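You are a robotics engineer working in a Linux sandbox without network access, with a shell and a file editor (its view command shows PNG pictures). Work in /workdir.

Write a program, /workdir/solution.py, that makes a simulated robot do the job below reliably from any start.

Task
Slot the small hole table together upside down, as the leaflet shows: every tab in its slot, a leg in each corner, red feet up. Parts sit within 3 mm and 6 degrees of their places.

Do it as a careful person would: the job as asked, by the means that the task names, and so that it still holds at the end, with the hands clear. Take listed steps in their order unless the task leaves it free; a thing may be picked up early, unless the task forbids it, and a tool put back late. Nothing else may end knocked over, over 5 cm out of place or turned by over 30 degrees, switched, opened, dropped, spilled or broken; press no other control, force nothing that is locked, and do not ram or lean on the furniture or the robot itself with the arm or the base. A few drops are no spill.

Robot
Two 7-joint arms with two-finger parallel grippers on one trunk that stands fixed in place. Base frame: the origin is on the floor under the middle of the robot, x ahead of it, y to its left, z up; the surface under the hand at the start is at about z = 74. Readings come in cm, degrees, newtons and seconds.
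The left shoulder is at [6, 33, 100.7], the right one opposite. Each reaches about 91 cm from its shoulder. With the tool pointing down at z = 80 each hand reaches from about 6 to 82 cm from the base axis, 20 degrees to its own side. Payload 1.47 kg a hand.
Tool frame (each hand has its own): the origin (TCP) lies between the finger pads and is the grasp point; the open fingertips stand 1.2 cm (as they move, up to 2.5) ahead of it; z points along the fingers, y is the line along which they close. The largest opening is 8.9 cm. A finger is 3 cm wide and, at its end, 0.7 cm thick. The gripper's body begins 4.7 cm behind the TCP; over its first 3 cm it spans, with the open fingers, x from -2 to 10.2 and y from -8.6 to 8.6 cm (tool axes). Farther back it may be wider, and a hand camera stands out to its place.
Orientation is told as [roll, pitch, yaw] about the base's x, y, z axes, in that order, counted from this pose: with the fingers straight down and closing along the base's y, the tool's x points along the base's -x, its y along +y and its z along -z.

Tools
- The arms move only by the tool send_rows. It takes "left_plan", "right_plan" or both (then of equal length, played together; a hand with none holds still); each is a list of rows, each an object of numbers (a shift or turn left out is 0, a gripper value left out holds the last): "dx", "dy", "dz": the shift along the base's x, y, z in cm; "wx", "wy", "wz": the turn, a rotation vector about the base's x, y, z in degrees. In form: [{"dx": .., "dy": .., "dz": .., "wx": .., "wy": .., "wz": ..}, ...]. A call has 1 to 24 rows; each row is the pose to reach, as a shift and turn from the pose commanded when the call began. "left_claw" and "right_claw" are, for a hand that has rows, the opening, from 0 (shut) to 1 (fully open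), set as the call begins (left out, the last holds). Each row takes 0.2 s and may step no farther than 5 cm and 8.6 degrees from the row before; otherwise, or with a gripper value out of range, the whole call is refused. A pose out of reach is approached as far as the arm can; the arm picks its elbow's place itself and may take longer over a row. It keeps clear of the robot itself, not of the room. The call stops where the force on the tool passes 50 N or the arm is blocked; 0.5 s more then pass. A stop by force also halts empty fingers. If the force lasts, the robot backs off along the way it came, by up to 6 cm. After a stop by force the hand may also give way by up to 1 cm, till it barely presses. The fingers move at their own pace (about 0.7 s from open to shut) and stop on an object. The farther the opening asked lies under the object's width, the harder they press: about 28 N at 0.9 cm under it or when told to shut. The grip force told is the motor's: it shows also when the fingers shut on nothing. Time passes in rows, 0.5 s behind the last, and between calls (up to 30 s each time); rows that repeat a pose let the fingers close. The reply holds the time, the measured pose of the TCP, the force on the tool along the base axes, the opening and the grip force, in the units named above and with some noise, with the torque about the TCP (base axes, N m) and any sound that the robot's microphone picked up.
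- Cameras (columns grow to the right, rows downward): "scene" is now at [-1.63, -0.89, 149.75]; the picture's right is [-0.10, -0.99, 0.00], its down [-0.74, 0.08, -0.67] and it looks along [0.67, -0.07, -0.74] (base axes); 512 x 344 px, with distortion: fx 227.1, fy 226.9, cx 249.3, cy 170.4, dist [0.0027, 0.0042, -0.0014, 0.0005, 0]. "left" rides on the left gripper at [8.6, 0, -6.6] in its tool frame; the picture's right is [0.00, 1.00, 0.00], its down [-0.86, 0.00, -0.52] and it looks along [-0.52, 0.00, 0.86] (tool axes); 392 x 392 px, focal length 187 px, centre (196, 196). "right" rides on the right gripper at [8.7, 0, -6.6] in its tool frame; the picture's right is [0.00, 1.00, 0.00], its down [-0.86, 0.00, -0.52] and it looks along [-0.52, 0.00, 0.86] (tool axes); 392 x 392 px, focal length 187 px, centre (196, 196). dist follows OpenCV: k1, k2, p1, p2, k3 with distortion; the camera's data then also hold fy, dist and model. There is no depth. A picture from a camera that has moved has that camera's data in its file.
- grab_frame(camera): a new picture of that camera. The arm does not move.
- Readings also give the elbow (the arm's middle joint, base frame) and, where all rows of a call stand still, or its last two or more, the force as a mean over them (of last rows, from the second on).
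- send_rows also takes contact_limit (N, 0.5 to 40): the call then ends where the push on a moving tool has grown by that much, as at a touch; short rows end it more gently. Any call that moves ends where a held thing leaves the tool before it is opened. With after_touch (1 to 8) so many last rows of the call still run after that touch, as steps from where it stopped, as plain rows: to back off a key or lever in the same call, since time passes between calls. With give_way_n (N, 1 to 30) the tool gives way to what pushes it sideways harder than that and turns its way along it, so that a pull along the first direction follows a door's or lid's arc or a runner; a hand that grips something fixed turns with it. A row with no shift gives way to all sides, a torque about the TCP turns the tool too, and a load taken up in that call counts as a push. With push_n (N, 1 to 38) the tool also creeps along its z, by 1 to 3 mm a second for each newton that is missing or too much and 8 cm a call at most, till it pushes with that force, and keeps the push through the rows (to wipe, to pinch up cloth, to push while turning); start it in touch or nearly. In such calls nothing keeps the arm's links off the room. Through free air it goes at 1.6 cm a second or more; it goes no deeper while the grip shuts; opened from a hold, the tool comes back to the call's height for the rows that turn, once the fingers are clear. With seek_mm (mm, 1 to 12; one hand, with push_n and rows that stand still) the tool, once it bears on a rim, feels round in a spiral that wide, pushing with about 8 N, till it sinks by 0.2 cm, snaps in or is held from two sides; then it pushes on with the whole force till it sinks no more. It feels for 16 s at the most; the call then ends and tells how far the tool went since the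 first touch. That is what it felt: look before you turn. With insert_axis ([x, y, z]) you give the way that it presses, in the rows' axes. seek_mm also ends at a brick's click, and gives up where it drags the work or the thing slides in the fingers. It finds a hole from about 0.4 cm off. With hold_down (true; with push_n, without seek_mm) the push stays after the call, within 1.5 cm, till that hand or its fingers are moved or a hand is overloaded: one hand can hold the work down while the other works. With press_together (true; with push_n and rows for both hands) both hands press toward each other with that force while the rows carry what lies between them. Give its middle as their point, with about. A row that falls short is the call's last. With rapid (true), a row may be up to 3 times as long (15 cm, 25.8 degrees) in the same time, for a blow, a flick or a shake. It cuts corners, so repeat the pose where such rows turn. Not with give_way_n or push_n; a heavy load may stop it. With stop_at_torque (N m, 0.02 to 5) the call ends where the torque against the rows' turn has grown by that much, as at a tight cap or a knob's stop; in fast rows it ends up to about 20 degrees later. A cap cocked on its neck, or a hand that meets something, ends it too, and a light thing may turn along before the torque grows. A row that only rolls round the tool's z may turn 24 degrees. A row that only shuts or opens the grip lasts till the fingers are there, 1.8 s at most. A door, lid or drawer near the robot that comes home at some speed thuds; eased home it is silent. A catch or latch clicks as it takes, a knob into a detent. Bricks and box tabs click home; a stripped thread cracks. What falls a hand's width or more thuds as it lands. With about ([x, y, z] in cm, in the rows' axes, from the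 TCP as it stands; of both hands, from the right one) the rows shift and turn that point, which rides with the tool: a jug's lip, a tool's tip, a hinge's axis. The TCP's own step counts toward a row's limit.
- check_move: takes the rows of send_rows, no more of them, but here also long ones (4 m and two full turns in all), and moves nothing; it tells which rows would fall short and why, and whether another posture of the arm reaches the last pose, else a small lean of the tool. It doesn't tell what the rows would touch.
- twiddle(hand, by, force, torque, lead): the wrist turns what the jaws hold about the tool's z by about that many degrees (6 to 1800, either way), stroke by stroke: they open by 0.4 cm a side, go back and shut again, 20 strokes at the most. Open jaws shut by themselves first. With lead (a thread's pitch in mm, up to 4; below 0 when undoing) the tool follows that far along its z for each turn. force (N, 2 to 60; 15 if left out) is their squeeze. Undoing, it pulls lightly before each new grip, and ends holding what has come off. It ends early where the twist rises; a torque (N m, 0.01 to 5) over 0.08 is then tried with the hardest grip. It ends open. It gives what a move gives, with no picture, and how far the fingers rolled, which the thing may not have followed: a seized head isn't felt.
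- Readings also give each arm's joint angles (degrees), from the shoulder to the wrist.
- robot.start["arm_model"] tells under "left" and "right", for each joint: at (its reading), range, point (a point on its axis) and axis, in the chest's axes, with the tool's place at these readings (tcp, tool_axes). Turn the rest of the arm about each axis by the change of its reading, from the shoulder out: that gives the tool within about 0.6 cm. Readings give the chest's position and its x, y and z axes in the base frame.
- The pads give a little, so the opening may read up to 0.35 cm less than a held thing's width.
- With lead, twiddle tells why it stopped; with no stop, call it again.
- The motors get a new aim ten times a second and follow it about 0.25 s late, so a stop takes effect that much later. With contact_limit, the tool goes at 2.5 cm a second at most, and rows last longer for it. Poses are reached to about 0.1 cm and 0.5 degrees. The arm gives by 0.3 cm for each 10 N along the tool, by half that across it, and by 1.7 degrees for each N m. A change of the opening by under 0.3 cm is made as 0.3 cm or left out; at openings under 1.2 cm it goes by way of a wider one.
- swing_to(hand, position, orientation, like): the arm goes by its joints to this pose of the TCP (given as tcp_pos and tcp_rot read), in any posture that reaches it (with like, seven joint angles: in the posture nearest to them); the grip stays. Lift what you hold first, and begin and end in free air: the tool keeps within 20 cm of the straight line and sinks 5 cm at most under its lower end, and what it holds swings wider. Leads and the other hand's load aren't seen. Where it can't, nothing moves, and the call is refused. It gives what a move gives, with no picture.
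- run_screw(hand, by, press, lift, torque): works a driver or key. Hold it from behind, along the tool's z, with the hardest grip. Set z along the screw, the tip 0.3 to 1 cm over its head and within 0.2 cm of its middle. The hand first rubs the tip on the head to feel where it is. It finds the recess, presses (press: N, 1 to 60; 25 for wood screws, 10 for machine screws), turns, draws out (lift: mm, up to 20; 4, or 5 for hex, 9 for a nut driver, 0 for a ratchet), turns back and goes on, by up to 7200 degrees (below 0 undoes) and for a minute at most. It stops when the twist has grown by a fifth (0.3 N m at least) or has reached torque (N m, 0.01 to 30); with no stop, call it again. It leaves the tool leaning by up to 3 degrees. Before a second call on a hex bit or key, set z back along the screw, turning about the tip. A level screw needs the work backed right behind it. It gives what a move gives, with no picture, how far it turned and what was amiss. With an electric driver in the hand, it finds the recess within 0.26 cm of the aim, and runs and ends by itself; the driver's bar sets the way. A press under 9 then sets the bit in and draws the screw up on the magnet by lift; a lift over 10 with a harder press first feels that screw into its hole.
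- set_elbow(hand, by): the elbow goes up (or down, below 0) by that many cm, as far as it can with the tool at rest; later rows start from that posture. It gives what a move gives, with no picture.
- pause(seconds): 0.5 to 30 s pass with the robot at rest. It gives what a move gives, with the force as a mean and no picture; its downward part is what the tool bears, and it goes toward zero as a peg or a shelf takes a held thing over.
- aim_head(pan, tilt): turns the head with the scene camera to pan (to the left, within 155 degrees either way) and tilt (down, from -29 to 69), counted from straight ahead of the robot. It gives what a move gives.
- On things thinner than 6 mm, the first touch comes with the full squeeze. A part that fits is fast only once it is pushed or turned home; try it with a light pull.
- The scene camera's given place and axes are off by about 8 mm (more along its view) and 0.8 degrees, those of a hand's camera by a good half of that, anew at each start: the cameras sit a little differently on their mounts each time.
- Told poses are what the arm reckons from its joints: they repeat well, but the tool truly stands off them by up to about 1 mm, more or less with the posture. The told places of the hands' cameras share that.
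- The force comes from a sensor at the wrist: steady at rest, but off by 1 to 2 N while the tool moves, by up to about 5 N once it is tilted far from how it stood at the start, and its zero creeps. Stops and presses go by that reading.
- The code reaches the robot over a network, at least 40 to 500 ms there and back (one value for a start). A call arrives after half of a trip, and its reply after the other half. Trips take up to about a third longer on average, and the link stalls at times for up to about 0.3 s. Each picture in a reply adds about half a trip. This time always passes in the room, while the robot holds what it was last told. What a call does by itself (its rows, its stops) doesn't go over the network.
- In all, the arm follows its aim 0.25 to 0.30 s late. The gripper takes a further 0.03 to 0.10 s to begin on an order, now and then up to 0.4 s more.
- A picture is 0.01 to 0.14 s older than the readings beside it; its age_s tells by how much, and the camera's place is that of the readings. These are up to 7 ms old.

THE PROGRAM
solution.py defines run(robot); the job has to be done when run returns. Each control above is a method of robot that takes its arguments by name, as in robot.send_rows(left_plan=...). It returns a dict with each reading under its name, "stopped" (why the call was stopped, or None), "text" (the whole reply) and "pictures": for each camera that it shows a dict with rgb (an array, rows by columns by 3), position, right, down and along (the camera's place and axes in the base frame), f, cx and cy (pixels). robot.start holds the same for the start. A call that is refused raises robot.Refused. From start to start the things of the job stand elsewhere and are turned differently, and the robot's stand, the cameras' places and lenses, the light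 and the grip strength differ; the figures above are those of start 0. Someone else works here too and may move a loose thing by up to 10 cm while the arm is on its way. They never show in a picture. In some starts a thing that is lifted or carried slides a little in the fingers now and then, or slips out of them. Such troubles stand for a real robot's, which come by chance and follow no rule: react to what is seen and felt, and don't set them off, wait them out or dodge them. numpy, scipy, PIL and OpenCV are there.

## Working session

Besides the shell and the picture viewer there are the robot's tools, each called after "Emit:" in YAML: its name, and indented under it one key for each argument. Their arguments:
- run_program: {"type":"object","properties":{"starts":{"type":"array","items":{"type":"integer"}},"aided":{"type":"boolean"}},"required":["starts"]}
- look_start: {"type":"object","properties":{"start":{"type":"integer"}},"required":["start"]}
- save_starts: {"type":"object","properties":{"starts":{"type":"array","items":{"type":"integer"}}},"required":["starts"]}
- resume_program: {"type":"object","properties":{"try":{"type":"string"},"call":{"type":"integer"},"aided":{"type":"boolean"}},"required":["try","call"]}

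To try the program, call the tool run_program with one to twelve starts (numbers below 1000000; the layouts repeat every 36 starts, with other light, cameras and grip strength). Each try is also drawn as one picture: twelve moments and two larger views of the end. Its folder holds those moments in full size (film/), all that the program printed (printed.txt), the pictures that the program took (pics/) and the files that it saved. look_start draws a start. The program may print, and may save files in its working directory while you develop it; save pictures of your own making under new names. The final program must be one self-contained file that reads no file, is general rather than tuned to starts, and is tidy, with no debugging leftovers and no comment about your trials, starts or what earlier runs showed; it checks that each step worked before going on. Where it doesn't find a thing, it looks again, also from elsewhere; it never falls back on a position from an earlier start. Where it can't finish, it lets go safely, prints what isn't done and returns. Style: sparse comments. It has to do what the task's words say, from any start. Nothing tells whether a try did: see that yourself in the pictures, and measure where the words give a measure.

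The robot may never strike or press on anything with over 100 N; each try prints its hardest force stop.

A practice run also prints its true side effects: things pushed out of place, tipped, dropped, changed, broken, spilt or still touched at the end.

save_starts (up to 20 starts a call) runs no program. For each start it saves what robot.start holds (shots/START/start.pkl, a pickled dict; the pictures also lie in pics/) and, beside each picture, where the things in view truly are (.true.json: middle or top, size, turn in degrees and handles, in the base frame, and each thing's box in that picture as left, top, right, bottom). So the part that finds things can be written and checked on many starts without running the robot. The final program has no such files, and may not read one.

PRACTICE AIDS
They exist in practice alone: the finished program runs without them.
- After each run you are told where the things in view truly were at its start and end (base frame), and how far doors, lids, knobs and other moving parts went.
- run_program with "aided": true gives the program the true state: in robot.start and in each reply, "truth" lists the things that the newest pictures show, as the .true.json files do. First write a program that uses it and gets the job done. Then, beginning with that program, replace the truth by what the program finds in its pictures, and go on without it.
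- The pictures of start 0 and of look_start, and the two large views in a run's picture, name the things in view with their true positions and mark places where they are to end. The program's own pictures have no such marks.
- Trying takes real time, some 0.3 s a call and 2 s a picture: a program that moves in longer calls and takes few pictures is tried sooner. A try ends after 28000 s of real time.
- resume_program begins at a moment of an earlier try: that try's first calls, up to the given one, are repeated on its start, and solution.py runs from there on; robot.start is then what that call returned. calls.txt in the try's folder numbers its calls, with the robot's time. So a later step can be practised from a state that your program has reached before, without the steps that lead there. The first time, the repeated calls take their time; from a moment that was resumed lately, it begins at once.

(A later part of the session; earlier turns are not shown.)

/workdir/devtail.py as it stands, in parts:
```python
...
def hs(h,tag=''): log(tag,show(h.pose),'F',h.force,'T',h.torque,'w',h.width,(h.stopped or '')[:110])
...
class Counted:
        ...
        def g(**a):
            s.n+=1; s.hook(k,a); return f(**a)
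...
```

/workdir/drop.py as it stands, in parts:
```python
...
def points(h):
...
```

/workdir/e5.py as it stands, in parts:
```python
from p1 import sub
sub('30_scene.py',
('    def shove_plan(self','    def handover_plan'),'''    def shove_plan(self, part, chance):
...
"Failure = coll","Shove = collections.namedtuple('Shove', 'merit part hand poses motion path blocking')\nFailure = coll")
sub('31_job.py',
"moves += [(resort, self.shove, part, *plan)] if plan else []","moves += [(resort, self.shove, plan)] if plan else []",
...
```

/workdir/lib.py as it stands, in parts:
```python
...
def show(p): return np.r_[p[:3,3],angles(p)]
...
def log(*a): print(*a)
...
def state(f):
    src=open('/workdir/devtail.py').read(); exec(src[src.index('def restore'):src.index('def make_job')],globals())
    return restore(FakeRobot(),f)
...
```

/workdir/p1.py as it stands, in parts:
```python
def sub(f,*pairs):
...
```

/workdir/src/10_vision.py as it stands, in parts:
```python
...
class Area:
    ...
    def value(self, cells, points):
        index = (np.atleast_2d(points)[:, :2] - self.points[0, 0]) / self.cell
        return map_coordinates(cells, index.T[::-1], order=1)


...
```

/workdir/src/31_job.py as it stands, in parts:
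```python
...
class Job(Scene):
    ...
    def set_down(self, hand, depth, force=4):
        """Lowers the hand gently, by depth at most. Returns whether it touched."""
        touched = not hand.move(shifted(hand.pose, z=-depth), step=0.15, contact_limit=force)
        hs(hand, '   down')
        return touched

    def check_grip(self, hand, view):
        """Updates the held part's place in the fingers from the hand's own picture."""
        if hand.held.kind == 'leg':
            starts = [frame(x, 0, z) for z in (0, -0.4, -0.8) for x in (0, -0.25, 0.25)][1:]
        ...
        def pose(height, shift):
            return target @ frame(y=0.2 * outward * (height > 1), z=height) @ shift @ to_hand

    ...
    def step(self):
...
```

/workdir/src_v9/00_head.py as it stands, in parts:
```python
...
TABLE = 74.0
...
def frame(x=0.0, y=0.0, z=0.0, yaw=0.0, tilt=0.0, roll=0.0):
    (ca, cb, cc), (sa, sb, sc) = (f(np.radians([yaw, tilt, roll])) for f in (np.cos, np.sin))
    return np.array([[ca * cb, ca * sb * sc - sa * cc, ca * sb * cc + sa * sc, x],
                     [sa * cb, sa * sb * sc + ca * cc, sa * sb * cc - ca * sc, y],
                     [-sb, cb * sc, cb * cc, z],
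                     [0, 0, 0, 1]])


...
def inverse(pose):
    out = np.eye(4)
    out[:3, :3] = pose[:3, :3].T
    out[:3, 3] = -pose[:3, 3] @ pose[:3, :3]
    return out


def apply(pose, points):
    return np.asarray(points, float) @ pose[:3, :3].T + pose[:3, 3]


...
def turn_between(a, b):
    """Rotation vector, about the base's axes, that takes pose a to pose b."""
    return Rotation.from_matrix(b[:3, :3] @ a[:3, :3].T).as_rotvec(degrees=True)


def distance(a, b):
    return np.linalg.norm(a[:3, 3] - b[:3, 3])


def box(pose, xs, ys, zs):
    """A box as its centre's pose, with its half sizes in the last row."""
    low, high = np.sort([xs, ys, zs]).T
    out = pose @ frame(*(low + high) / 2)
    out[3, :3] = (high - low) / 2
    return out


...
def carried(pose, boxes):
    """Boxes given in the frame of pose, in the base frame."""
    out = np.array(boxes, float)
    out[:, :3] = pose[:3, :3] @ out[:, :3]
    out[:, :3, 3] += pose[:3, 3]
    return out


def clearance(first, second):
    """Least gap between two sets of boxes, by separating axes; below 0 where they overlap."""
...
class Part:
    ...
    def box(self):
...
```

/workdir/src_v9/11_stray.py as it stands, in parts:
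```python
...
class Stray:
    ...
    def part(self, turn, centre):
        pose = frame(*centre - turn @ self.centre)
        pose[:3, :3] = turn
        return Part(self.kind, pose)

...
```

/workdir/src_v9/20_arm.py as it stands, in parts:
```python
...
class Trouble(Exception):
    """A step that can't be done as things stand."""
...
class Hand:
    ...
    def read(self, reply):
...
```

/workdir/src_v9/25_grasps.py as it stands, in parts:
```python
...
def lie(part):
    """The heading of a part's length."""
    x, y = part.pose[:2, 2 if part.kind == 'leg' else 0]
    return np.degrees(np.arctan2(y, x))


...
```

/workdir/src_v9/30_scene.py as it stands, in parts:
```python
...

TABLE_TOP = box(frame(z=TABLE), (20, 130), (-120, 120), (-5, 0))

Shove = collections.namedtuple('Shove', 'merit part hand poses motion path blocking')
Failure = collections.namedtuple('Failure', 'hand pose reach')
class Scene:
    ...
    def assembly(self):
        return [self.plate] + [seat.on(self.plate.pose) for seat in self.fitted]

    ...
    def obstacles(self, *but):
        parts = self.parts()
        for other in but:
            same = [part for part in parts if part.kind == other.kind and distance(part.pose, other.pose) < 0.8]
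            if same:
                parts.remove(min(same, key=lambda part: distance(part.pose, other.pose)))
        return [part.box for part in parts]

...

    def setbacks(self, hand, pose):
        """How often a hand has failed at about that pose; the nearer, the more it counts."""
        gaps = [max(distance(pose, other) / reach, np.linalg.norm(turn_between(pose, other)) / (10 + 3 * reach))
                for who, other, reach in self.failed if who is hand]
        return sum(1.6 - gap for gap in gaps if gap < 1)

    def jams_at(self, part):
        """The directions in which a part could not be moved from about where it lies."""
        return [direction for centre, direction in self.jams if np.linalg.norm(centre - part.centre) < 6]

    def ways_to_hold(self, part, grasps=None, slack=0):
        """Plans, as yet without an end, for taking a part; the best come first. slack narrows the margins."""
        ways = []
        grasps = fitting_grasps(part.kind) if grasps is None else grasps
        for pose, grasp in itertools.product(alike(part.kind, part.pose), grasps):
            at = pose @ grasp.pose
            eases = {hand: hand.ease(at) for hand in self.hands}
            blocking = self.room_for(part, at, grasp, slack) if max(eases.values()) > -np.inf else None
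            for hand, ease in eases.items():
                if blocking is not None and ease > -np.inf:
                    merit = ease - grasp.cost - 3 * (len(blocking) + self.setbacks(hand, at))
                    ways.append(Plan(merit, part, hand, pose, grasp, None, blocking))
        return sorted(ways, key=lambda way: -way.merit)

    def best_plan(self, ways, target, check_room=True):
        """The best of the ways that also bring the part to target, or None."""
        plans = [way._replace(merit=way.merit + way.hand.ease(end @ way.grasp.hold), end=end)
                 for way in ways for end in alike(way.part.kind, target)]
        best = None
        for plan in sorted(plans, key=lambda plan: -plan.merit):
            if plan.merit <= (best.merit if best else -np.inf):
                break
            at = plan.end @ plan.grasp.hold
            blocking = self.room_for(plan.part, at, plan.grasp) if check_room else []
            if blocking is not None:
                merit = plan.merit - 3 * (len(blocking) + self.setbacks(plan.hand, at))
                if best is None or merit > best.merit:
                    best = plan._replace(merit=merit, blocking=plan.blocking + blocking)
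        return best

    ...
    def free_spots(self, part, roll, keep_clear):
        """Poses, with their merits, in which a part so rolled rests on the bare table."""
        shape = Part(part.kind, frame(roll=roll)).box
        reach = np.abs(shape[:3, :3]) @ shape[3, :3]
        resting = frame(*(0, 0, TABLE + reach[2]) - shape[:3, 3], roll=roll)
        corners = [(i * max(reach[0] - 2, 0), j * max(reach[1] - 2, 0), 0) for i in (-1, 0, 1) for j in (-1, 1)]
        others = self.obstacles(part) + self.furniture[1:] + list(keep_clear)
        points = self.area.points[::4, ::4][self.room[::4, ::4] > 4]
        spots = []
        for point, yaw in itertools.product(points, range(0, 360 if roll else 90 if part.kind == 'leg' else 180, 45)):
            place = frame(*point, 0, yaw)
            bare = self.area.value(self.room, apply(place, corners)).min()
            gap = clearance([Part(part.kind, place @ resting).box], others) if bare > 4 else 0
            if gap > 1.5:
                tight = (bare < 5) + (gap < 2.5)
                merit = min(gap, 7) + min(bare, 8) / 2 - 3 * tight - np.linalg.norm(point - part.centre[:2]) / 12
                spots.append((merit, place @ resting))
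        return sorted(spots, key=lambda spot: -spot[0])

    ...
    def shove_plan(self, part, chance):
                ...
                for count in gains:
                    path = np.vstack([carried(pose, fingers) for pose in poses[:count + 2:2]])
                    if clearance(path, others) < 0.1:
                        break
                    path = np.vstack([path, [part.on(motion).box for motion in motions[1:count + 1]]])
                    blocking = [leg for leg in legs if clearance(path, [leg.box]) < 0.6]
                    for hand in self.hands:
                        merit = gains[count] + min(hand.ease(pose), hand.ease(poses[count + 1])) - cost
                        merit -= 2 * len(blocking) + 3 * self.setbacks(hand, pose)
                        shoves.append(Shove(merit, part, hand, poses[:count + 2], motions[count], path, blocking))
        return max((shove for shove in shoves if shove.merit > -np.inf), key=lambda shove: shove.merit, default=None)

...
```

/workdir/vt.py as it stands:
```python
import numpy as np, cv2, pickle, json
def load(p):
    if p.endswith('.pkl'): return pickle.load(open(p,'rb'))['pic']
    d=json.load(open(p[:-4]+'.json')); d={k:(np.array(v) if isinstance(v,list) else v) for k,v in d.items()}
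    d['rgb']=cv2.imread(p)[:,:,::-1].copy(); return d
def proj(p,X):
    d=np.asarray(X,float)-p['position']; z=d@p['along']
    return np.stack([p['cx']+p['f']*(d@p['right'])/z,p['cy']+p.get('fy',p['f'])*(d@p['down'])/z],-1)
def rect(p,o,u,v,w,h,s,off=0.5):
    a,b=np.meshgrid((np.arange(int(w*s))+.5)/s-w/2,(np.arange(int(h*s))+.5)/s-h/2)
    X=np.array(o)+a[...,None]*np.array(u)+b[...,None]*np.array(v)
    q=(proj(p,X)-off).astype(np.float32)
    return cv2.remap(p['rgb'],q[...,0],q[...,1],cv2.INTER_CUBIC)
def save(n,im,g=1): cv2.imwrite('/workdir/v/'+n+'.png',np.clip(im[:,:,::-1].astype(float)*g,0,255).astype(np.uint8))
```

View /workdir/v/a.png

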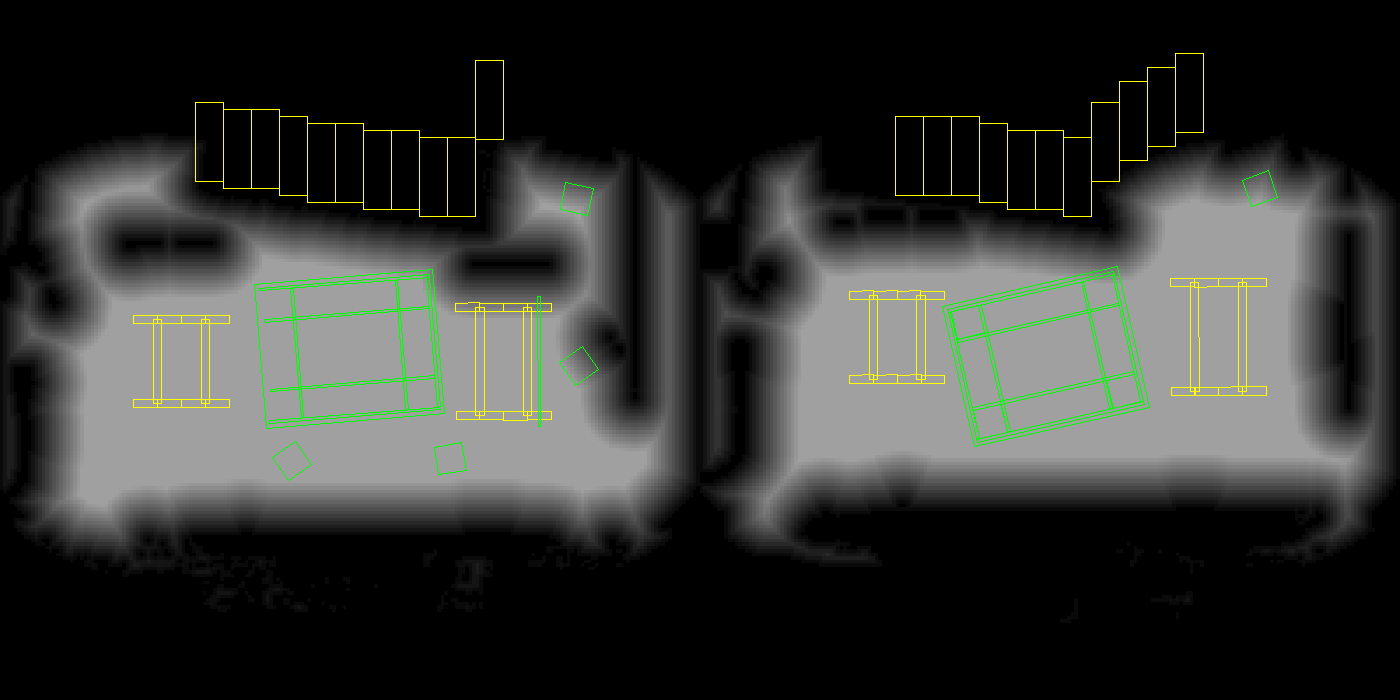

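```bash
cd /workdir && cat lib.py; grep -n "park at" runs/04[2567]_*/log.txt | cut -c1-140 | head -80; ls runs/047_start2047/ | head -50
```

```text
import glob,json,pickle,time,os,sys
for f in sorted(glob.glob('/workdir/src/[0-3]*.py')): exec(compile(open(f).read(),f,'exec'))
np.set_printoptions(precision=2,suppress=True,linewidth=200)
from vt import load,save
CAM=frame(-8.6,0,6.6)@np.array([[0,.856,.517,0],[1,0,0,0],[0,.517,-.856,0],[0,0,0,1]])
def handview(f,mount=None,opening=8.9):
    v=View(load(f),mount)
    if 'scene' not in f: v.blockers=list(carried(v.told@inverse(CAM),gripper_boxes(opening)))[1:]
    return v
def draw(view,parts,blockers=(),k=2,gain=1.3):
    im=cv2.resize(np.clip(view.rgb*gain,0,255).astype(np.uint8),None,fx=k,fy=k,interpolation=cv2.INTER_CUBIC)
    for p in parts:
        s=Sight(view,p,[b for b in blockers if not np.allclose(b,p.box)]); t=inverse(view.pose)@p.pose; s.locate(t,1.5)
        px=view.pixels(apply(t,s.edges[:,:3])); ok=s.found.copy(); ok[s.found]=np.abs(s.misses(t))<.6
        for q,o in zip(px,ok): cv2.circle(im,tuple(int(round(((c+.5)*k-.5)*4)) for c in q),3,(0,255,0) if o else (255,0,255),-1,cv2.LINE_AA,2)
    return im
def show(p): return np.r_[p[:3,3],angles(p)]
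def unslim(d):
    v=View.__new__(View); v.__dict__.update(d); v.rgb=(levelled if v.rgb.dtype==np.uint8 and not os.environ.get('RAW') else np.array)(v.rgb.astype(np.float32)); v.directions=directions(v.rgb); return v
def pk(f): return pickle.load(open(f,'rb'))
def log(*a): print(*a)
def keep(*a): pass
def slim(v): return None
class FakeRobot:
    def __init__(s,n=0): s.start=pk(f'/workdir/shots/{n}/start.pkl')
def layout(n):
    th={}
    for c in ['scene','left','right']:
        for t in json.load(open(f'/workdir/shots/{n}/pics/000_{c}.true.json'))['things']: th[(t['name'],tuple(t['centre']))]=t
    J=Job(FakeRobot(n))
    for (nm,c),t in th.items():
        if 'hole plate' in nm: J.plate=Part('plate',frame(c[0],c[1],74.6,t['yaw']))
        elif 'tube leg' in nm: J.loose.append(Part('leg',frame(c[0],c[1],85,t['yaw'])))
        elif nm in STRIPS: J.loose.append(Part(nm,frame(c[0],c[1],79.4,t['yaw']))); J.slots.append(J.loose[-1])
    rx=J.slots[0].pose[0,3]; yc=min(p.pose[1,3] for p in J.slots if p.kind=='long apron')-17.4
    J.area=Area.around(J.plate.pose,50,.5); P=J.area.points
    J.room=np.clip(np.minimum(np.minimum(P[...,0]-(rx-25),rx+18-P[...,0]),np.minimum(P[...,1]-(yc-45),yc+36-P[...,1])),0,99)
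    J.furniture=[TABLE_TOP]+J.rack_boxes()
    return J
def stash(*a): pass
def checkpoint(*a): pass

def state(f):
    src=open('/workdir/devtail.py').read(); exec(src[src.index('def restore'):src.index('def make_job')],globals())
    return restore(FakeRobot(),f)
def topmap(J,marks=(),k=7):
    im=np.clip(J.room*20,0,160).astype(np.uint8); im=cv2.resize(im,None,fx=k*J.area.cell,fy=k*J.area.cell,interpolation=cv2.INTER_NEAREST); im=np.dstack([im]*3)
    o=J.area.points[0,0]
    def poly(b,c):
        pts=np.array([b[:3,3]+b[:3,:3]@(np.array(s)*b[3,:3]) for s in itertools.product((-1,1),repeat=3)])[:,:2]
        cv2.polylines(im,[cv2.convexHull(np.rint((pts-o)*k).astype(np.int32))],True,c,1)
    for b in J.furniture[1:]: poly(b,(255,255,0))
    for b in J.obstacles(): poly(b,(0,255,0))
    for b in marks: poly(b,(255,0,0))
    return np.ascontiguousarray(im.transpose(1,0,2)[::-1,::-1])
runs/042_start1008/log.txt:29:park at [ 55.22 -26.81  85.   135.    -0.     0.  ]
runs/042_start1008/log.txt:38:park at [ 57.22 -36.81  85.   135.    -0.     0.  ]
runs/042_start1008/log.txt:47:park at [ 55.22 -18.81  85.   180.    -0.     0.  ]
runs/042_start1008/log.txt:222:park at [ 65.22 -44.81  85.   135.    -0.     0.  ]
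runs/042_start1028/log.txt:132:park at [44.48 -5.72 85.   45.   -0.    0.  ]
runs/042_start1030/log.txt:29:park at [ 57.9   32.16  85.   135.    -0.     0.  ]
runs/042_start1030/log.txt:38:park at [53.9  18.16 85.   90.   -0.    0.  ]
runs/042_start1030/log.txt:222:park at [ 71.9   36.16  85.   135.    -0.     0.  ]
runs/042_start1036/log.txt:184:park at [ 55.87 -36.79  85.    90.    -0.     0.  ]
runs/042_start1037/log.txt:184:park at [ 45.73  31.79  85.   135.    -0.     0.  ]
runs/042_start1037/log.txt:308:park at [ 45.73  -6.21  85.   180.    -0.     0.  ]
runs/042_start1039/log.txt:32:park at [ 56.26 -14.53  85.   135.    -0.     0.  ]
runs/042_start1039/log.txt:103:park at [ 54.26 -28.53  85.    90.    -0.     0.  ]
runs/042_start1039/log.txt:192:park at [ 54.26 -18.53  85.   180.    -0.     0.  ]
runs/042_start1039/log.txt:226:park at [56.26 33.47 85.   90.   -0.    0.  ]
runs/042_start1042/log.txt:29:park at [ 59.9  -32.38  85.    90.    -0.     0.  ]
runs/042_start1042/log.txt:206:park at [ 51.9  -36.38  85.   135.    -0.     0.  ]
runs/045_start2016/log.txt:30:park at [ 55.29 -26.89  85.   135.    -0.     0.  ]
runs/045_start2016/log.txt:39:park at [ 55.29  33.11  85.   135.    -0.     0.  ]
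runs/045_start2016/log.txt:48:park at [ 57.29 -36.89  85.   135.    -0.     0.  ]
runs/045_start2019/log.txt:80:park at [ 51.75 -42.08  85.    90.    -0.     0.  ]
runs/045_start2020/log.txt:29:park at [ 55.58 -23.88  85.   135.    -0.     0.  ]
runs/045_start2020/log.txt:38:park at [ 55.58  46.12  85.   135.    -0.     0.  ]
runs/045_start2020/log.txt:47:park at [ 53.58  30.12  85.   135.    -0.     0.  ]
runs/045_start2020/log.txt:223:park at [ 79.58  10.12  85.   180.    -0.     0.  ]
runs/045_start2021/log.txt:79:park at [ 44.2  -27.53  85.    90.    -0.     0.  ]
runs/045_start2021/log.txt:205:park at [ 42.2  -37.53  85.    90.    -0.     0.  ]
runs/045_start2021/log.txt:213:park at [ 44.2  -19.53  85.    90.    -0.     0.  ]
runs/045_start2025/log.txt:31:park at [ 55.15  47.9   85.   135.    -0.     0.  ]
runs/045_start2025/log.txt:40:park at [55.15 -6.1  85.   45.   -0.    0.  ]
runs/045_start2025/log.txt:281:park at [ 53.15 -16.1   85.   180.    -0.     0.  ]
runs/045_start2025/log.txt:382:park at [ 53.15 -18.1   85.    90.    -0.     0.  ]
runs/045_start2026/log.txt:30:park at [ 49.93 -29.98  85.   135.    -0.     0.  ]
runs/045_start2026/log.txt:39:park at [ 49.93  38.02  85.   135.    -0.     0.  ]
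runs/045_start2026/log.txt:126:park at [ 47.93 -19.98  85.   135.    -0.     0.  ]
runs/045_start2026/log.txt:380:park at [ 81.93 -31.98  79.   180.    -0.     0.  ]
runs/045_start2026/log.txt:493:park at [ 59.93 -37.98  85.    90.    -0.     0.  ]
runs/045_start2027/log.txt:78:park at [ 43.72  -8.6   85.   180.    -0.     0.  ]
runs/045_start2027/log.txt:143:park at [ 41.72 -12.6   85.    90.    -0.     0.  ]
runs/046_start2019/log.txt:78:park at [ 49.74 -42.08  85.    90.    -0.     0.  ]
runs/046_start2019/log.txt:157:park at [45.74 25.92 85.   90.   -0.    0.  ]
runs/046_start2019/log.txt:370:park at [  45.74  -28.08   85.   -135.     -0.      0.  ]
runs/046_start2026/log.txt:29:park at [ 49.93 -29.97  85.   135.    -0.     0.  ]
runs/046_start2026/log.txt:38:park at [ 49.93  38.03  85.   135.    -0.     0.  ]
runs/046_start2026/log.txt:218:park at [ 55.93 -39.97  85.   135.    -0.     0.  ]
runs/046_start2026/log.txt:333:park at [ 51.93 -39.97  85.    90.    -0.     0.  ]
runs/046_start2028/log.txt:184:park at [ 43.03 -25.41  85.   -90.    -0.     0.  ]
runs/046_start2030/log.txt:186:park at [ 44.18 -19.15  85.   180.    -0.     0.  ]
runs/046_start2032/log.txt:183:park at [ 50.63   1.32  85.   -90.    -0.     0.  ]
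runs/046_start2033/log.txt:94:park at [ 49.87 -25.33  85.   135.    -0.     0.  ]
runs/046_start2033/log.txt:350:park at [49.87 -7.33 85.   90.   -0.    0.  ]
runs/046_start2033/log.txt:356:park at [ 51.87 -15.33  85.   135.    -0.     0.  ]
runs/046_start2033/log.txt:366:park at [ 77.87 -33.33  85.   135.    -0.     0.  ]
runs/046_start2033/log.txt:433:park at [ 51.87 -23.33  85.   135.    -0.     0.  ]
runs/046_start2034/log.txt:192:park at [ 39.41 -30.43  85.    90.    -0.     0.  ]
runs/046_start2035/log.txt:30:park at [ 55.46  47.99  85.   135.    -0.     0.  ]
runs/046_start2035/log.txt:181:park at [ 61.46 -32.01  85.    90.    -0.     0.  ]
runs/046_start2035/log.txt:192:park at [ 61.46 -32.01  85.    90.    -0.     0.  ]
runs/046_start2035/log.txt:226:park at [ 71.46  51.99  85.   135.    -0.     0.  ]
runs/046_start2036/log.txt:155:park at [44.47 26.38 85.   90.   -0.    0.  ]
runs/046_start2036/log.txt:321:park at [ 46.47  -8.12  76.    18.43  90.   -71.57]
runs/046_start2036/log.txt:334:park at [46.47 -9.62 85.   45.   -0.    0.  ]
runs/047_start2033/log.txt:94:park at [ 49.89 -25.33  85.   135.    -0.     0.  ]
runs/047_start2038/log.txt:29:park at [55.96 34.24 85.   90.   -0.    0.  ]
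runs/047_start2038/log.txt:38:park at [53.96 18.24 85.   90.   -0.    0.  ]
runs/047_start2038/log.txt:214:park at [ 57.96  24.24  85.   135.    -0.     0.  ]
runs/047_start2039/log.txt:169:park at [45.88 39.14 85.   90.   -0.    0.  ]
runs/047_start2039/log.txt:235:park at [ 53.88 -32.86  79.   180.    -0.     0.  ]
runs/047_start2039/log.txt:291:park at [ 45.88 -30.86  85.    90.    -0.     0.  ]
runs/047_start2042/log.txt:186:park at [ 73.38 -35.78  85.   135.    -0.     0.  ]
runs/047_start2043/log.txt:186:park at [ 38.68 -27.52  85.    90.    -0.     0.  ]
runs/047_start2044/log.txt:188:park at [ 47.75 -26.73  85.    90.    -0.     0.  ]
runs/047_start2045/log.txt:185:park at [ 45.85  31.72  85.   135.    -0.     0.  ]
runs/047_start2046/log.txt:226:park at [39.92 27.16 85.   90.   -0.    0.  ]
runs/047_start2047/log.txt:156:park at [54.16 31.76 85.   90.   -0.    0.  ]
runs/047_start2047/log.txt:216:park at [ 54.16 -34.24  85.   135.    -0.     0.  ]
runs/047_start2047/log.txt:353:park at [ 86.16 -14.24  85.   180.    -0.     0.  ]
calls.txt
film
film.png
log.txt
look001.pkl
look002.pkl
look003.pkl
look004.pkl
look005.pkl
look006.pkl
look007.pkl
look008.pkl
look009.pkl
look010.pkl
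look011.pkl
look012.pkl
look013.pkl
look014.pkl
look015.pkl
look016.pkl
look017.pkl
look018.pkl
look019.pkl
look020.pkl
look021.pkl
look022.pkl
look023.pkl
look024.pkl
look025.pkl
look026.pkl
pics
printed.txt
search0073.pkl
search0605.pkl
solution.py
state0047.pkl
state0073.pkl
state0112.pkl
state0135.pkl
state0171.pkl
state0215.pkl
state0255.pkl
state0296.pkl
state0313.pkl
state0352.pkl
state0391.pkl
state0407.pkl
state0446.pkl
state0479.pkl
state0512.pkl
```

```bash
cd /workdir && sed -n 183,200p runs/047_start2043/log.txt | cut -c1-220; echo; sed -n 340,372p runs/047_start2047/log.txt | cut -c1-260; sed -n '573,606p' runs/047_start2047/calls.txt | cut -c1-250; grep -n "def bare_table" -A22 src/10_vision.py
```

```text
   plate [58.75  8.48 74.67 94.66] 0.85 752
   CHECK short apron True 0.65 0
== call 312
park at [ 38.68 -27.52  85.    90.    -0.     0.  ]
take leg right [ 56.3  -24.25  85.   124.98  -0.     0.  ] grasp [ 0.   0.  -1.4  0.  15.   0. ] merit 0.0
   seen [-0.05  0.02 -0.   -0.13 -0.    0.  ] 0.76 55
   seen [ 0.01 -0.05 -0.   -1.76 -0.    0.  ] 0.71 51
   gripped -0.7 [ 56.28 -24.25  83.6  124.6   14.8    0.  ] F [ 0.6 -0.4 -0.4] T [ 0.08  0.02 -0.01] w 4.0 
   gripped -0.7 [ 56.28 -24.25  83.6  124.6   14.8    0.  ] F [ 0.6 -0.4 -0.4] T [ 0.08  0.02 -0.01] w 4.0 
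TROUBLE a leg slipped out of the fingers
   plate [58.66  8.43 74.65 94.56] 0.83 739
   FOUND None
   plate [58.66  8.47 74.64 94.55] 0.81 245
   FOUND None
   plate [58.68  8.44 74.65 94.56] 0.78 1436
   review short apron [-0.03 -0.02  0.02 -0.01 -0.    0.  ] 0.8 601
   FOUND None
   plate [58.68  8.48 74.61 94.55] 0.8 2767

   plate [ 69.11   6.33  74.61 102.74] 0.79 719
   miss [ 0.04 -0.   -0.03  0.04 -0.52 -0.01]
      [-0.05  0.08  5.2   0.01 -0.02  0.09] F [-0.1   0.02  0.  ] aim 5.2 
      [-0.02  0.03  4.72  0.01 -0.02  0.09] F [-0.12 -0.08 -0.2 ] aim 4.75 
      [ 0.01  0.03  4.18  0.01 -0.02  0.09] F [-0.04 -0.2  -0.1 ] aim 4.25 
      [-0.02  0.03  0.11  0.01 -0.02  0.09] F [-0.02 -0.1   0.3 ] aim 0.15 
      [-0.02  0.03 -0.06  0.01 -0.02  0.09] F [ 0.08 -0.12  1.1 ] aim -0.1 
      [-0.04  0.02 -0.06  0.04 -0.02 -0.01] F [ 1.15 -0.36  5.3 ] aim -0.31 
   FITTED leg
   plate [ 69.11   6.3   74.61 102.77] 0.79 684
   CHECK leg True 0.71 0
== call 573
RESCUE leg [ 93.14 -24.31  85.    19.3   -0.     0.  ]
park at [ 86.16 -14.24  85.   180.    -0.     0.  ]
take leg right [  93.14  -24.31   85.   -160.7    -0.      0.  ] grasp [ 0.9  0.  -3.   0.  75.   0. ] merit -3.3
   seen [-0.14  0.1   0.   -1.72 -0.    0.  ] 0.44 32
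   seen [ 0.11  0.03 -0.    3.15 -0.    0.  ] 0.49 35
   gripped 0.5 [  92.49  -24.67   81.96 -160.8    75.3     1.4 ] F [ 0.3 -0.3 -0.4] T [0.01 0.   0.  ] w 3.99 
   gripped 0.5 [  92.49  -24.67   81.96 -160.8    75.3     1.4 ] F [ 0.3 -0.3 -0.4] T [0.01 0.   0.  ] w 3.99 
   down [ 85.9  -14.11  86.95 176.2   76.7   -3.5 ] F [ 0.2  0.2 -3.2] T [-0.04 -0.01 -0.05] w 3.99 stopped in row 12 (right hand): the arm was blocked (hand on something outside); the commanded pose is now the
== call 588
take leg right [ 86.16 -14.24  85.   180.    -0.     0.  ] grasp [ 0.   0.  -1.4  0.  45.   0. ] merit -2.1
   seen [ 0.05 -0.    0.   -1.22 -0.    0.  ] 0.0 4
TROUBLE the leg was no longer there
   plate [ 69.12   6.3   74.61 102.91] 0.72 1551
   review leg [-0.14  0.33  0.01  5.62 -0.    0.  ] 0.0 25
   FOUND ('leg', array([100.41, -13.91,  76.04,  90.6 ,   0.  ,  90.  ]), 0.66, 0.3)
== call 605
RESCUE leg [100.41 -13.91  76.04  90.6    0.    90.  ]
TROUBLE the fingers had no room at a leg
   plate [ 69.12   6.35  74.6  102.86] 0.73 2357
== call 618
RESCUE leg [100.41 -13.91  76.04  90.6    0.    90.  ]
573 873.1 s grab_frame
574 876.8 s send_rows
575 878.5 s send_rows
576 879.6 s pause
577 879.7 s grab_frame
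578 883.1 s send_rows
579 884.2 s pause
580 884.3 s grab_frame
581 886.0 s send_rows
582 887.6 s send_rows
583 888.8 s send_rows
584 890.4 s send_rows
585 891.5 s send_rows
586 894.4 s send_rows
587 895.5 s send_rows
588 897.1 s send_rows
589 901.2 s send_rows
590 904.8 s send_rows
591 905.9 s send_rows
592 907.0 s pause
593 907.1 s grab_frame
594 908.4 s send_rows
595 910.3 s send_rows
596 911.9 s send_rows
597 912.0 s grab_frame
598 913.6 s send_rows
599 913.7 s grab_frame
600 915.4 s send_rows
601 915.5 s grab_frame
602 917.2 s send_rows
603 917.3 s grab_frame
604 920.1 s send_rows
605 920.2 s grab_frame
606 929.1 s send_rows
254:    def bare_table(self, views, blockers):
255-        """For each cell, how far it lies from anything that is neither table nor among the blockers."""
256-        votes = np.zeros(self.points.shape[:2])
257-        for view in views:
258-            picture, seen = self.picture(view, TABLE, [grown(b, 0.6) for b in blockers])
259-            # Seen at a slant, a table's side would pass for its top.
260-            seen &= np.linalg.norm(self.points - view.pose[:2, 3], axis=2) < 0.75 * (view.pose[2, 3] - TABLE)
261-            shade = np.log(cv2.GaussianBlur(picture, (0, 0), 0.7).clip(0) + 8)
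262-            tint = shade - shade[..., 1:2] * (1, 0, 1)
263-            warm = seen & (tint[..., 0] - tint[..., 2] > 0.3)
264-            if warm.sum() > 100:
265-                wood = (np.abs(tint - np.median(tint[warm], 0)) < (0.12, 0.7, 0.2)).all(2)
266-                votes += seen * np.where(wood, 1.1, -1)
267-        bare = votes > 0
268-        for b in blockers:
269-            gap = (np.abs((self.points - b[:2, 3]) @ b[:2, :3]) - b[3, :3]).max(2)
270-            bare |= (gap < 1.5) | (gap < 4) & (votes == 0)
271-        return cv2.distanceTransform(np.pad(bare, 1).astype(np.uint8), cv2.DIST_L2, 5)[1:-1, 1:-1] * self.cell
272-
273-    def value(self, cells, points):
274-        index = (np.atleast_2d(points)[:, :2] - self.points[0, 0]) / self.cell
275-        return map_coordinates(cells, index.T[::-1], order=1)
276-
```

```bash
cd /workdir && cat t26.py; cat > t27.py <<'E'
from lib import *
J=state('runs/047_start2047/state0588.pkl'); h=J.hands[1]
print(show(h.pose),h.joints)
turns = Rotation.from_rotvec(h.axes * (h.joints - h.first_joints)[:, None], degrees=True).as_matrix()
link=frame()
for pivot,axis,turn in zip(h.pivots,h.axes,turns):
    print(apply(link,pivot), link[:3,:3]@axis, apply(inverse(h.pose),apply(link,pivot)))
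    link = link @ np.block([[turn, (pivot - turn @ pivot)[:, None]], [0, 0, 0, 1]])
print([show(p.pose)[:3] for p in J.assembly() if p.kind=='leg'])
E
python3 t27.py
```

```text
from lib import *
for a in sys.argv[1:]:
    r,n=a.split(':'); J=state('runs/%s/state%04d.pkl'%(r,int(n)))
    part=[p for p in J.loose if J.astray(p)][0]
    def park(plan): print('  park',plan.part.kind,plan.hand.side,show(plan.end),round(plan.merit,1),show(plan.start@plan.grasp.pose))
    def hand_over(way,offer): print('  hand',round(way.merit,1),show(way.start@way.grasp.pose))
    def shove(plan): print('  shove',plan.hand.side,show(plan.poses[0]),show(plan.poses[-1]),round(plan.merit,1),len(plan.blocking)); J.jams.append((part.centre,2*(plan.poses[1]-plan.poses[0])[:2,3]))
    def drag(goal): print('  drag',show(goal)-show(J.plate.pose)); J.plate=Part('plate',goal)
    J.park,J.hand_over,J.shove,J.drag_plate=park,hand_over,shove,drag
    for k in range(3):
        J.moves[len(J.fitted)]+=1; J.rescue(part)
[ 85.86 -14.21  91.26 176.3   76.7   -3.4 ] [ 23.6  64.5  -2.3  69.8  39.1 -35.7 -25. ]
[  6.   -32.99 100.69] [0. 0. 1.] [ 8.88 19.19 79.82]
[  6.   -32.99 100.69] [-0.4   0.92  0.  ] [ 8.88 19.19 79.82]
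[ 30.24 -22.41 113.31] [0.83 0.36 0.43] [-8.82  8.28 59.17]
[ 32.39 -21.71 108.58] [-0.38  0.92 -0.04] [-4.69  7.63 55.99]
[ 60.31 -10.85  90.26] [ 0.67  0.25 -0.7 ] [ 6.89 -3.17 24.65]
[ 60.31 -10.85  90.26] [0.1  0.9  0.42] [ 6.89 -3.17 24.65]
[ 71.3  -14.19  94.71] [ 0.97 -0.   -0.23] [-0.02  0.03 14.96]
[array([74.03, 17.42, 85.6 ]), array([59.87, 14.21, 85.6 ]), array([64.19, -4.83, 85.6 ])]
```

```bash
cd /workdir && cat runs/0[34]*/log.txt | grep -o "stopped in row.*" | sed 's/row [0-9]*//; s/(left hand)//; s/(right hand)//; s/[0-9.]\+/N/g' | cut -c1-100 | sort | uniq -c | sort -rn | head -20; grep -c . /dev/null; grep -l blocked runs/0[34]*/log.txt
```

```text
    645 stopped in  : the force on the tool changed by as much as was asked; the commanded pose now l
    331 stopped in  : the force on the tool changed by as much as was asked; the commanded pose now 
    122 stopped in  : the force on the tool changed by as much as was asked; the commanded pose now li
     42 stopped in  : 
      1 stopped in  : the force on the tool passed its limit at N N (the readings are from after the 
      1 stopped in  : the arm was blocked (hand on something outside); the commanded pose is now the
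0
runs/047_start2047/log.txt
```

```bash
cd /workdir && grep -h "blocked" runs/0[34]*/log.txt | cut -c1-230 | head -20; cat p1.py
```

```text
   down [ 85.9  -14.11  86.95 176.2   76.7   -3.5 ] F [ 0.2  0.2 -3.2] T [-0.04 -0.01 -0.05] w 3.99 stopped in row 12 (right hand): the arm was blocked (hand on something outside); the commanded pose is now the
def sub(f,*pairs):
    s=open('/workdir/src/'+f).read()
    for a,b in zip(pairs[::2],pairs[1::2]):
        if isinstance(a,tuple):
            i=s.index(a[0]); j=s.index(a[1],i+1); s=s[:i]+b+s[j:]
        else:
            assert s.count(a)==1,(s.count(a),a); s=s.replace(a,b)
    open('/workdir/src/'+f,'w').write(s)
```

```bash
cd /workdir && cp -r src src_v10 && python3 - <<'E'
from p1 import sub
sub('31_job.py',"""        hs(hand, '   down')
        return touched
""","""        hs(hand, '   down')
        if touched and 'blocked' in hand.stopped:
            self.failed.append(Failure(hand, hand.pose, 9))
            raise Trouble('the arm met something on its way down')
        return touched
""")
sub('30_scene.py',"""TABLE_TOP = box(frame(z=TABLE), (20, 130), (-120, 120), (-5, 0))
""","""TABLE_TOP = box(frame(z=TABLE), (20, 130), (-120, 120), (-5, 0))
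WRIST_ROOM = box(frame(), (-12, 12), (-12, 12), (19, 31))
""",
('    def setbacks(self, hand, pose):','    def jams_at'),'''    def risk(self, hand, pose):
        """What speaks against a pose: failures at about that pose, and parts where a low wrist may come to lie."""
        gaps = [max(distance(pose, other) / reach, np.linalg.norm(turn_between(pose, other)) / (10 + 3 * reach))
                for who, other, reach in self.failed if who is hand]
        crowded = pose[2, 2] < 0.45 and clearance(carried(pose, [WRIST_ROOM]), self.obstacles()) < 0
        return 1.5 * crowded + sum(1.6 - gap for gap in gaps if gap < 1)

''',
"self.setbacks(hand, at)","self.risk(hand, at)",
"self.setbacks(plan.hand, at)","self.risk(plan.hand, at)",
"self.setbacks(hand, pose)","self.risk(hand, pose)",
"""        points = self.area.points[::4, ::4][self.room[::4, ::4] > 4]
        spots = []
        for point, yaw in itertools.product(points, range(0, 360 if roll else 90 if part.kind == 'leg' else 180, 45)):
""","""        points = self.area.points[::4, ::4][self.room[::4, ::4] > 4]
        from_front = cv2.erode(np.cumsum(self.room > 1, 1) * self.area.cell, np.ones((25, 1)))
        spots = []
        for point, yaw in itertools.product(points, range(0, 360 if roll else 90 if part.kind == 'leg' else 180, 45)):
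""",
"""                tight = (bare < 5) + (gap < 2.5)
""","""                tight = (bare < 5) + (gap < 2.5) + max(0, 14 - self.area.value(from_front, point)[0]) / 5
""")
E
grep -n "setbacks" src/*.py
cat > t28.py <<'E'
import re,sys
from lib import *
import lib
lib.log=lambda *a:None
class Got(Exception): pass
for f in sorted(glob.glob('runs/04[567]_*/log.txt')):
    L=open(f).read().split('\n')
    for i,l in enumerate(L):
        if l.startswith('park at') and (L[i-1].startswith('== call') or L[i-2].startswith('== call')):
            n=int([x for x in L[i-2:i] if x.startswith('== call')][-1].split()[2])
            J=state(f.replace('log.txt','state%04d.pkl'%n))
            def park(plan): raise Got(plan)
            J.park=park
            try: J.step()
            except Got as g:
                p=g.args[0]; ff=cv2.erode(np.cumsum(J.room > 1, 1) * J.area.cell, np.ones((25, 1)))
                old=np.array(l[l.index('[')+1:-1].split(),float)
                print(f[5:18],n,p.part.kind,'from',p.start[:2,3].round(),'old',old[:2].round(),J.area.value(ff,old[:2]).round(),'new',p.end[:2,3].round(),J.area.value(ff,p.end[:2,3]).round(),round(p.merit,1),flush=True)
            except Exception as e: print(f,n,'EXC',repr(e)[:80])
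E
time python3 t28.py
```

```text
045_start2016 84 leg from [ 59. -10.] old [ 55. -27.] [7.] new [71. 35.] [23.] 0.0
045_start2016 102 leg from [55. -3.] old [55. 33.] [7.] new [71. 35.] [23.] 0.0
045_start2016 120 leg from [ 52. -15.] old [ 57. -37.] [4.] new [71. 35.] [23.] 0.0
045_start2019 158 leg from [ 60. -29.] old [ 52. -42.] [0.] new [ 80. -28.] [42.] -1.0
045_start2020 84 leg from [54. -3.] old [ 56. -24.] [8.] new [ 72. -26.] [12.] 0.0
045_start2020 102 leg from [54.  6.] old [56. 46.] [10.] new [60. 46.] [14.] 0.0
045_start2020 120 leg from [56. 16.] old [54. 30.] [6.] new [72. 46.] [26.] 0.0
045_start2020 402 leg from [ 55. -12.] old [80. 10.] [32.] new [ 72. -26.] [12.] 0.0
045_start2021 160 leg from [ 64. -29.] old [ 44. -28.] [6.] new [ 78. -36.] [25.] 0.0
045_start2021 365 leg from [ 54. -30.] old [ 42. -38.] [4.] new [ 78. -36.] [25.] 0.0
045_start2021 381 leg from [ 49. -14.] old [ 44. -20.] [6.] new [ 78. -36.] [25.] 0.0
045_start2025 85 leg from [57. 23.] old [55. 48.] [8.] new [71. 52.] [22.] 0.0
045_start2025 100 leg from [57. -1.] old [55. -6.] [7.] new [55. -6.] [7.] 0.0
045_start2025 466 leg from [ 65. -21.] old [ 53. -16.] [5.] new [83. 22.] [35.] -2.0
045_start2025 622 leg from [ 52. -26.] old [ 53. -18.] [5.] new [ 71. -20.] [16.] -0.8
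045_start2026 85 leg from [52.  1.] old [ 50. -30.] [7.] new [54. 40.] [12.] 0.0
045_start2026 103 leg from [53. 10.] old [50. 38.] [9.] new [54. 40.] [12.] 0.0
runs/045_start2026/log.txt 253 EXC AttributeError("'FakeRobot' object has no attribute 'send_rows'")
045_start2026 673 cross rib from [52.  0.] old [ 82. -32.] [25.] new [ 82. -32.] [25.] 0.0
045_start2026 842 leg from [ 64. -31.] old [ 60. -38.] [15.] new [ 60. -38.] [16.] 0.0
045_start2027 158 leg from [ 52. -30.] old [44. -9.] [11.] new [52. -7.] [19.] 0.0
045_start2027 260 leg from [44. -9.] old [ 42. -13.] [9.] new [50. 41.] [18.] 0.0
046_start2019 155 leg from [ 60. -29.] old [ 50. -42.] [0.] new [ 70. -32.] [14.] 0.0
046_start2019 591 leg from [ 50. -15.] old [ 46. -28.] [8.] new [ 62. -30.] [21.] -1.5
046_start2026 84 leg from [52.  1.] old [ 50. -30.] [7.] new [ 52. -34.] [12.] 0.0
046_start2026 102 leg from [53. 10.] old [50. 38.] [8.] new [54. 40.] [12.] 0.0
046_start2026 386 leg from [ 64. -31.] old [ 56. -40.] [9.] new [ 56. -38.] [12.] 0.0
046_start2026 564 leg from [ 49. -53.] old [ 52. -40.] [5.] new [ 54. -34.] [14.] -0.8
046_start2028 318 leg from [ 59. -30.] old [ 43. -25.] [6.] new [ 77. -29.] [37.] -0.3
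046_start2030 317 leg from [ 62. -29.] old [ 44. -19.] [6.] new [ 82. -29.] [38.] -1.0
046_start2032 312 leg from [ 60. -20.] old [51.  1.] [8.] new [ 87. -19.] [37.] -2.0
046_start2033 189 leg from [ 64. -25.] old [ 50. -25.] [6.] new [ 78. -29.] [14.] 0.0
046_start2033 534 leg from [57.  6.] old [50. -7.] [5.] new [66. 47.] [20.] 0.0
046_start2033 550 leg from [37. -7.] old [ 52. -15.] [3.] new [66. 47.] [20.] 0.0
046_start2033 575 leg from [ 75. -31.] old [ 78. -33.] [0.] new [ 78. -31.] [14.] -3.8
046_start2033 692 leg from [ 69. -27.] old [ 52. -23.] [6.] new [ 78. -29.] [14.] -1.2
046_start2034 329 leg from [ 52. -31.] old [ 39. -30.] [7.] new [ 77. -22.] [40.] 0.0
046_start2035 85 leg from [54. 19.] old [55. 48.] [8.] new [71. 52.] [14.] 0.0
046_start2035 323 leg from [ 72. -21.] old [ 61. -32.] [0.] new [ 61. -28.] [12.] 0.0
046_start2035 348 leg from [ 50. -34.] old [ 61. -32.] [0.] new [ 61. -24.] [14.] -1.0
046_start2035 403 leg from [55. 30.] old [71. 52.] [13.] new [71. 52.] [14.] 0.0
046_start2036 280 leg from [47. 13.] old [44. 26.] [7.] new [76. 38.] [38.] 0.0
046_start2036 534 leg from [ 85. -14.] old [46. -8.] [9.] new [46. -8.] [8.] -0.5
046_start2036 567 leg from [46. -8.] old [ 46. -10.] [9.] new [ 46. -10.] [8.] -0.5
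047_start2033 190 leg from [ 64. -25.] old [ 50. -25.] [5.] new [ 82. -25.] [18.] -1.0
047_start2038 84 leg from [55.  8.] old [56. 34.] [8.] new [72. 36.] [23.] 0.0
047_start2038 101 leg from [55. -2.] old [54. 18.] [6.] new [72. 36.] [23.] 0.0
047_start2038 386 leg from [54. 18.] old [58. 24.] [10.] new [72. 36.] [23.] 0.0
047_start2039 288 leg from [44. 27.] old [46. 39.] [9.] new [62. 51.] [24.] 0.0
047_start2039 401 long apron from [44. -8.] old [ 54. -33.] [0.] new [44. 17.] [6.] -0.6
047_start2039 489 leg from [ 59. -23.] old [ 46. -31.] [5.] new [ 82. -19.] [41.] -1.0
047_start2042 324 leg from [ 60. -32.] old [ 73. -36.] [17.] new [ 73. -36.] [17.] 0.0
047_start2043 312 leg from [ 56. -24.] old [ 39. -28.] [6.] new [ 71. -26.] [21.] 0.0
047_start2044 319 leg from [ 68. -27.] old [ 48. -27.] [5.] new [ 86. -25.] [38.] -2.0
047_start2045 317 leg from [43. 15.] old [46. 32.] [8.] new [76. 30.] [37.] 0.0
047_start2046 369 leg from [39. 12.] old [40. 27.] [7.] new [44. 27.] [11.] 0.0
047_start2047 296 leg from [53.  7.] old [54. 32.] [5.] new [60. 42.] [14.] 0.0
047_start2047 391 leg from [ 71. -30.] old [ 54. -34.] [7.] new [ 86. -14.] [38.] -2.1
047_start2047 573 leg from [ 93. -24.] old [ 86. -14.] [38.] new [ 86. -14.] [38.] -3.4
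real	0m50.077s
user	0m50.146s
sys	0m0.088s
```

```bash
cd /workdir && cat > t29.py <<'E'
import glob,re
tot=0
for f in sorted(glob.glob('runs/0[34]*/log.txt')):
    L=open(f).read().split('\n')
    for i,l in enumerate(L):
        if l.startswith('TROUBLE') and 'slipped' in l and 'leg' in l:
            j=max(k for k in range(i) if L[k].startswith('== call')) if any(x.startswith('== call') for x in L[:i]) else 0
            pk=[x for x in L[j:i] if x.startswith('park')]; tk=[x for x in L[j:i] if x.startswith('take')]
            fd=[x for x in L[i:i+60] if 'FOUND (' in x or 'CHECK leg False' in x][:1]
            print(f[5:19], pk and pk[0][8:24], tk and tk[0][9:32], '->', fd and fd[0][:90])
E
python3 t29.py; grep -c "^take leg" runs/0[34]*/log.txt | awk -F: '{s+=$2} END {print s}';  grep -c "^park" runs/0[34]*/log.txt | awk -F: '{s+=$2} END {print s}'
```

```text
033_start62/lo [] left [ 49.7  -20.69  84 ->    FOUND ('leg', array([  56.39,  -32.5 ,   76.06, -152.88,    0.  ,  -90.  ]), 0.71, 0.54
033_start75/lo [] left [ 41.66 -29.55  84 ->    CHECK leg False -0.0 0
035_start1016/ [] right [ 52.48 -35.99  8 ->    FOUND ('leg', array([ 52.53, -36.  ,  85.08, -20.51,  -0.  ,   0.03]), 0.68, 0.47)
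035_start1020/ [ 45.05 -35.51   right [ 59.04 -30.    8 ->    FOUND ('leg', array([ 37.1 , -39.11,  76.03, 109.69,  -0.  , -90.  ]), 0.72, 0.38)
045_start2019/ [] right [ 41.74 -29.62  8 ->    CHECK leg False 0.0 0
045_start2025/ [] left [55.14 -6.3  84.93 ->    CHECK leg False 0.0 0
045_start2025/ [] left [ 53.15 -16.1   85 ->    FOUND ('leg', array([ 51.66, -26.26,  76.03, 172.1 ,  -0.  , -90.  ]), 0.68, 0.39)
046_start2019/ [] right [ 41.69 -29.59  8 ->    CHECK leg False -0.0 0
046_start2026/ [] right [ 55.93 -39.97  8 ->    FOUND ('leg', array([ 48.68, -53.36,  76.1 , -26.71,  -1.42,  88.27]), 0.71, 0.21)
046_start2028/ [ 43.03 -25.41   right [ 59.03 -29.88  8 ->    FOUND ('leg', array([ 49.59, -27.19,  84.89,  24.17,   0.  ,  -0.  ]), 0.71, 0.51)
046_start2033/ [ 51.87 -15.33   [] ->    FOUND ('leg', array([ 75.22, -30.74,  76.  , -22.61,   0.  , -90.  ]), 0.85, 0.67)
046_start2033/ [] right [ 77.87 -33.33  8 ->    FOUND ('leg', array([ 68.53, -27.3 ,  76.  ,  23.28,  -0.72,  92.59]), 0.75, 0.53)
046_start2033/ [] right [ 51.87 -23.33  8 ->    CHECK leg False 0.0 0
046_start2035/ [ 61.46 -32.01   right [ 71.98 -21.05  8 ->    FOUND ('leg', array([ 50.37, -33.6 ,  76.12, -74.3 ,  -0.97,  89.58]), 0.76, 0.55)
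046_start2036/ [] right [ 71.37 -25.92  8 ->    FOUND ('leg', array([ 84.89, -14.44,  75.99,  76.25,  90.  ,  75.7 ]), 0.71, 0.37)
047_start2029/ [] right [ 45.05  13.77  8 ->    FOUND ('leg', array([ 44.99,  13.9 ,  84.82, -14.65,   0.  ,  -0.  ]), 0.71, 0.36)
047_start2039/ [ 45.88 -30.86   right [ 59.07 -22.52  8 ->    FOUND ('leg', array([ 56.9 , -24.52,  84.9 , -32.07,   0.  ,  -0.  ]), 0.66, 0.42)
047_start2043/ [ 38.68 -27.52   right [ 56.3  -24.25  8 ->    CHECK leg False 0.0 0
403
149
```

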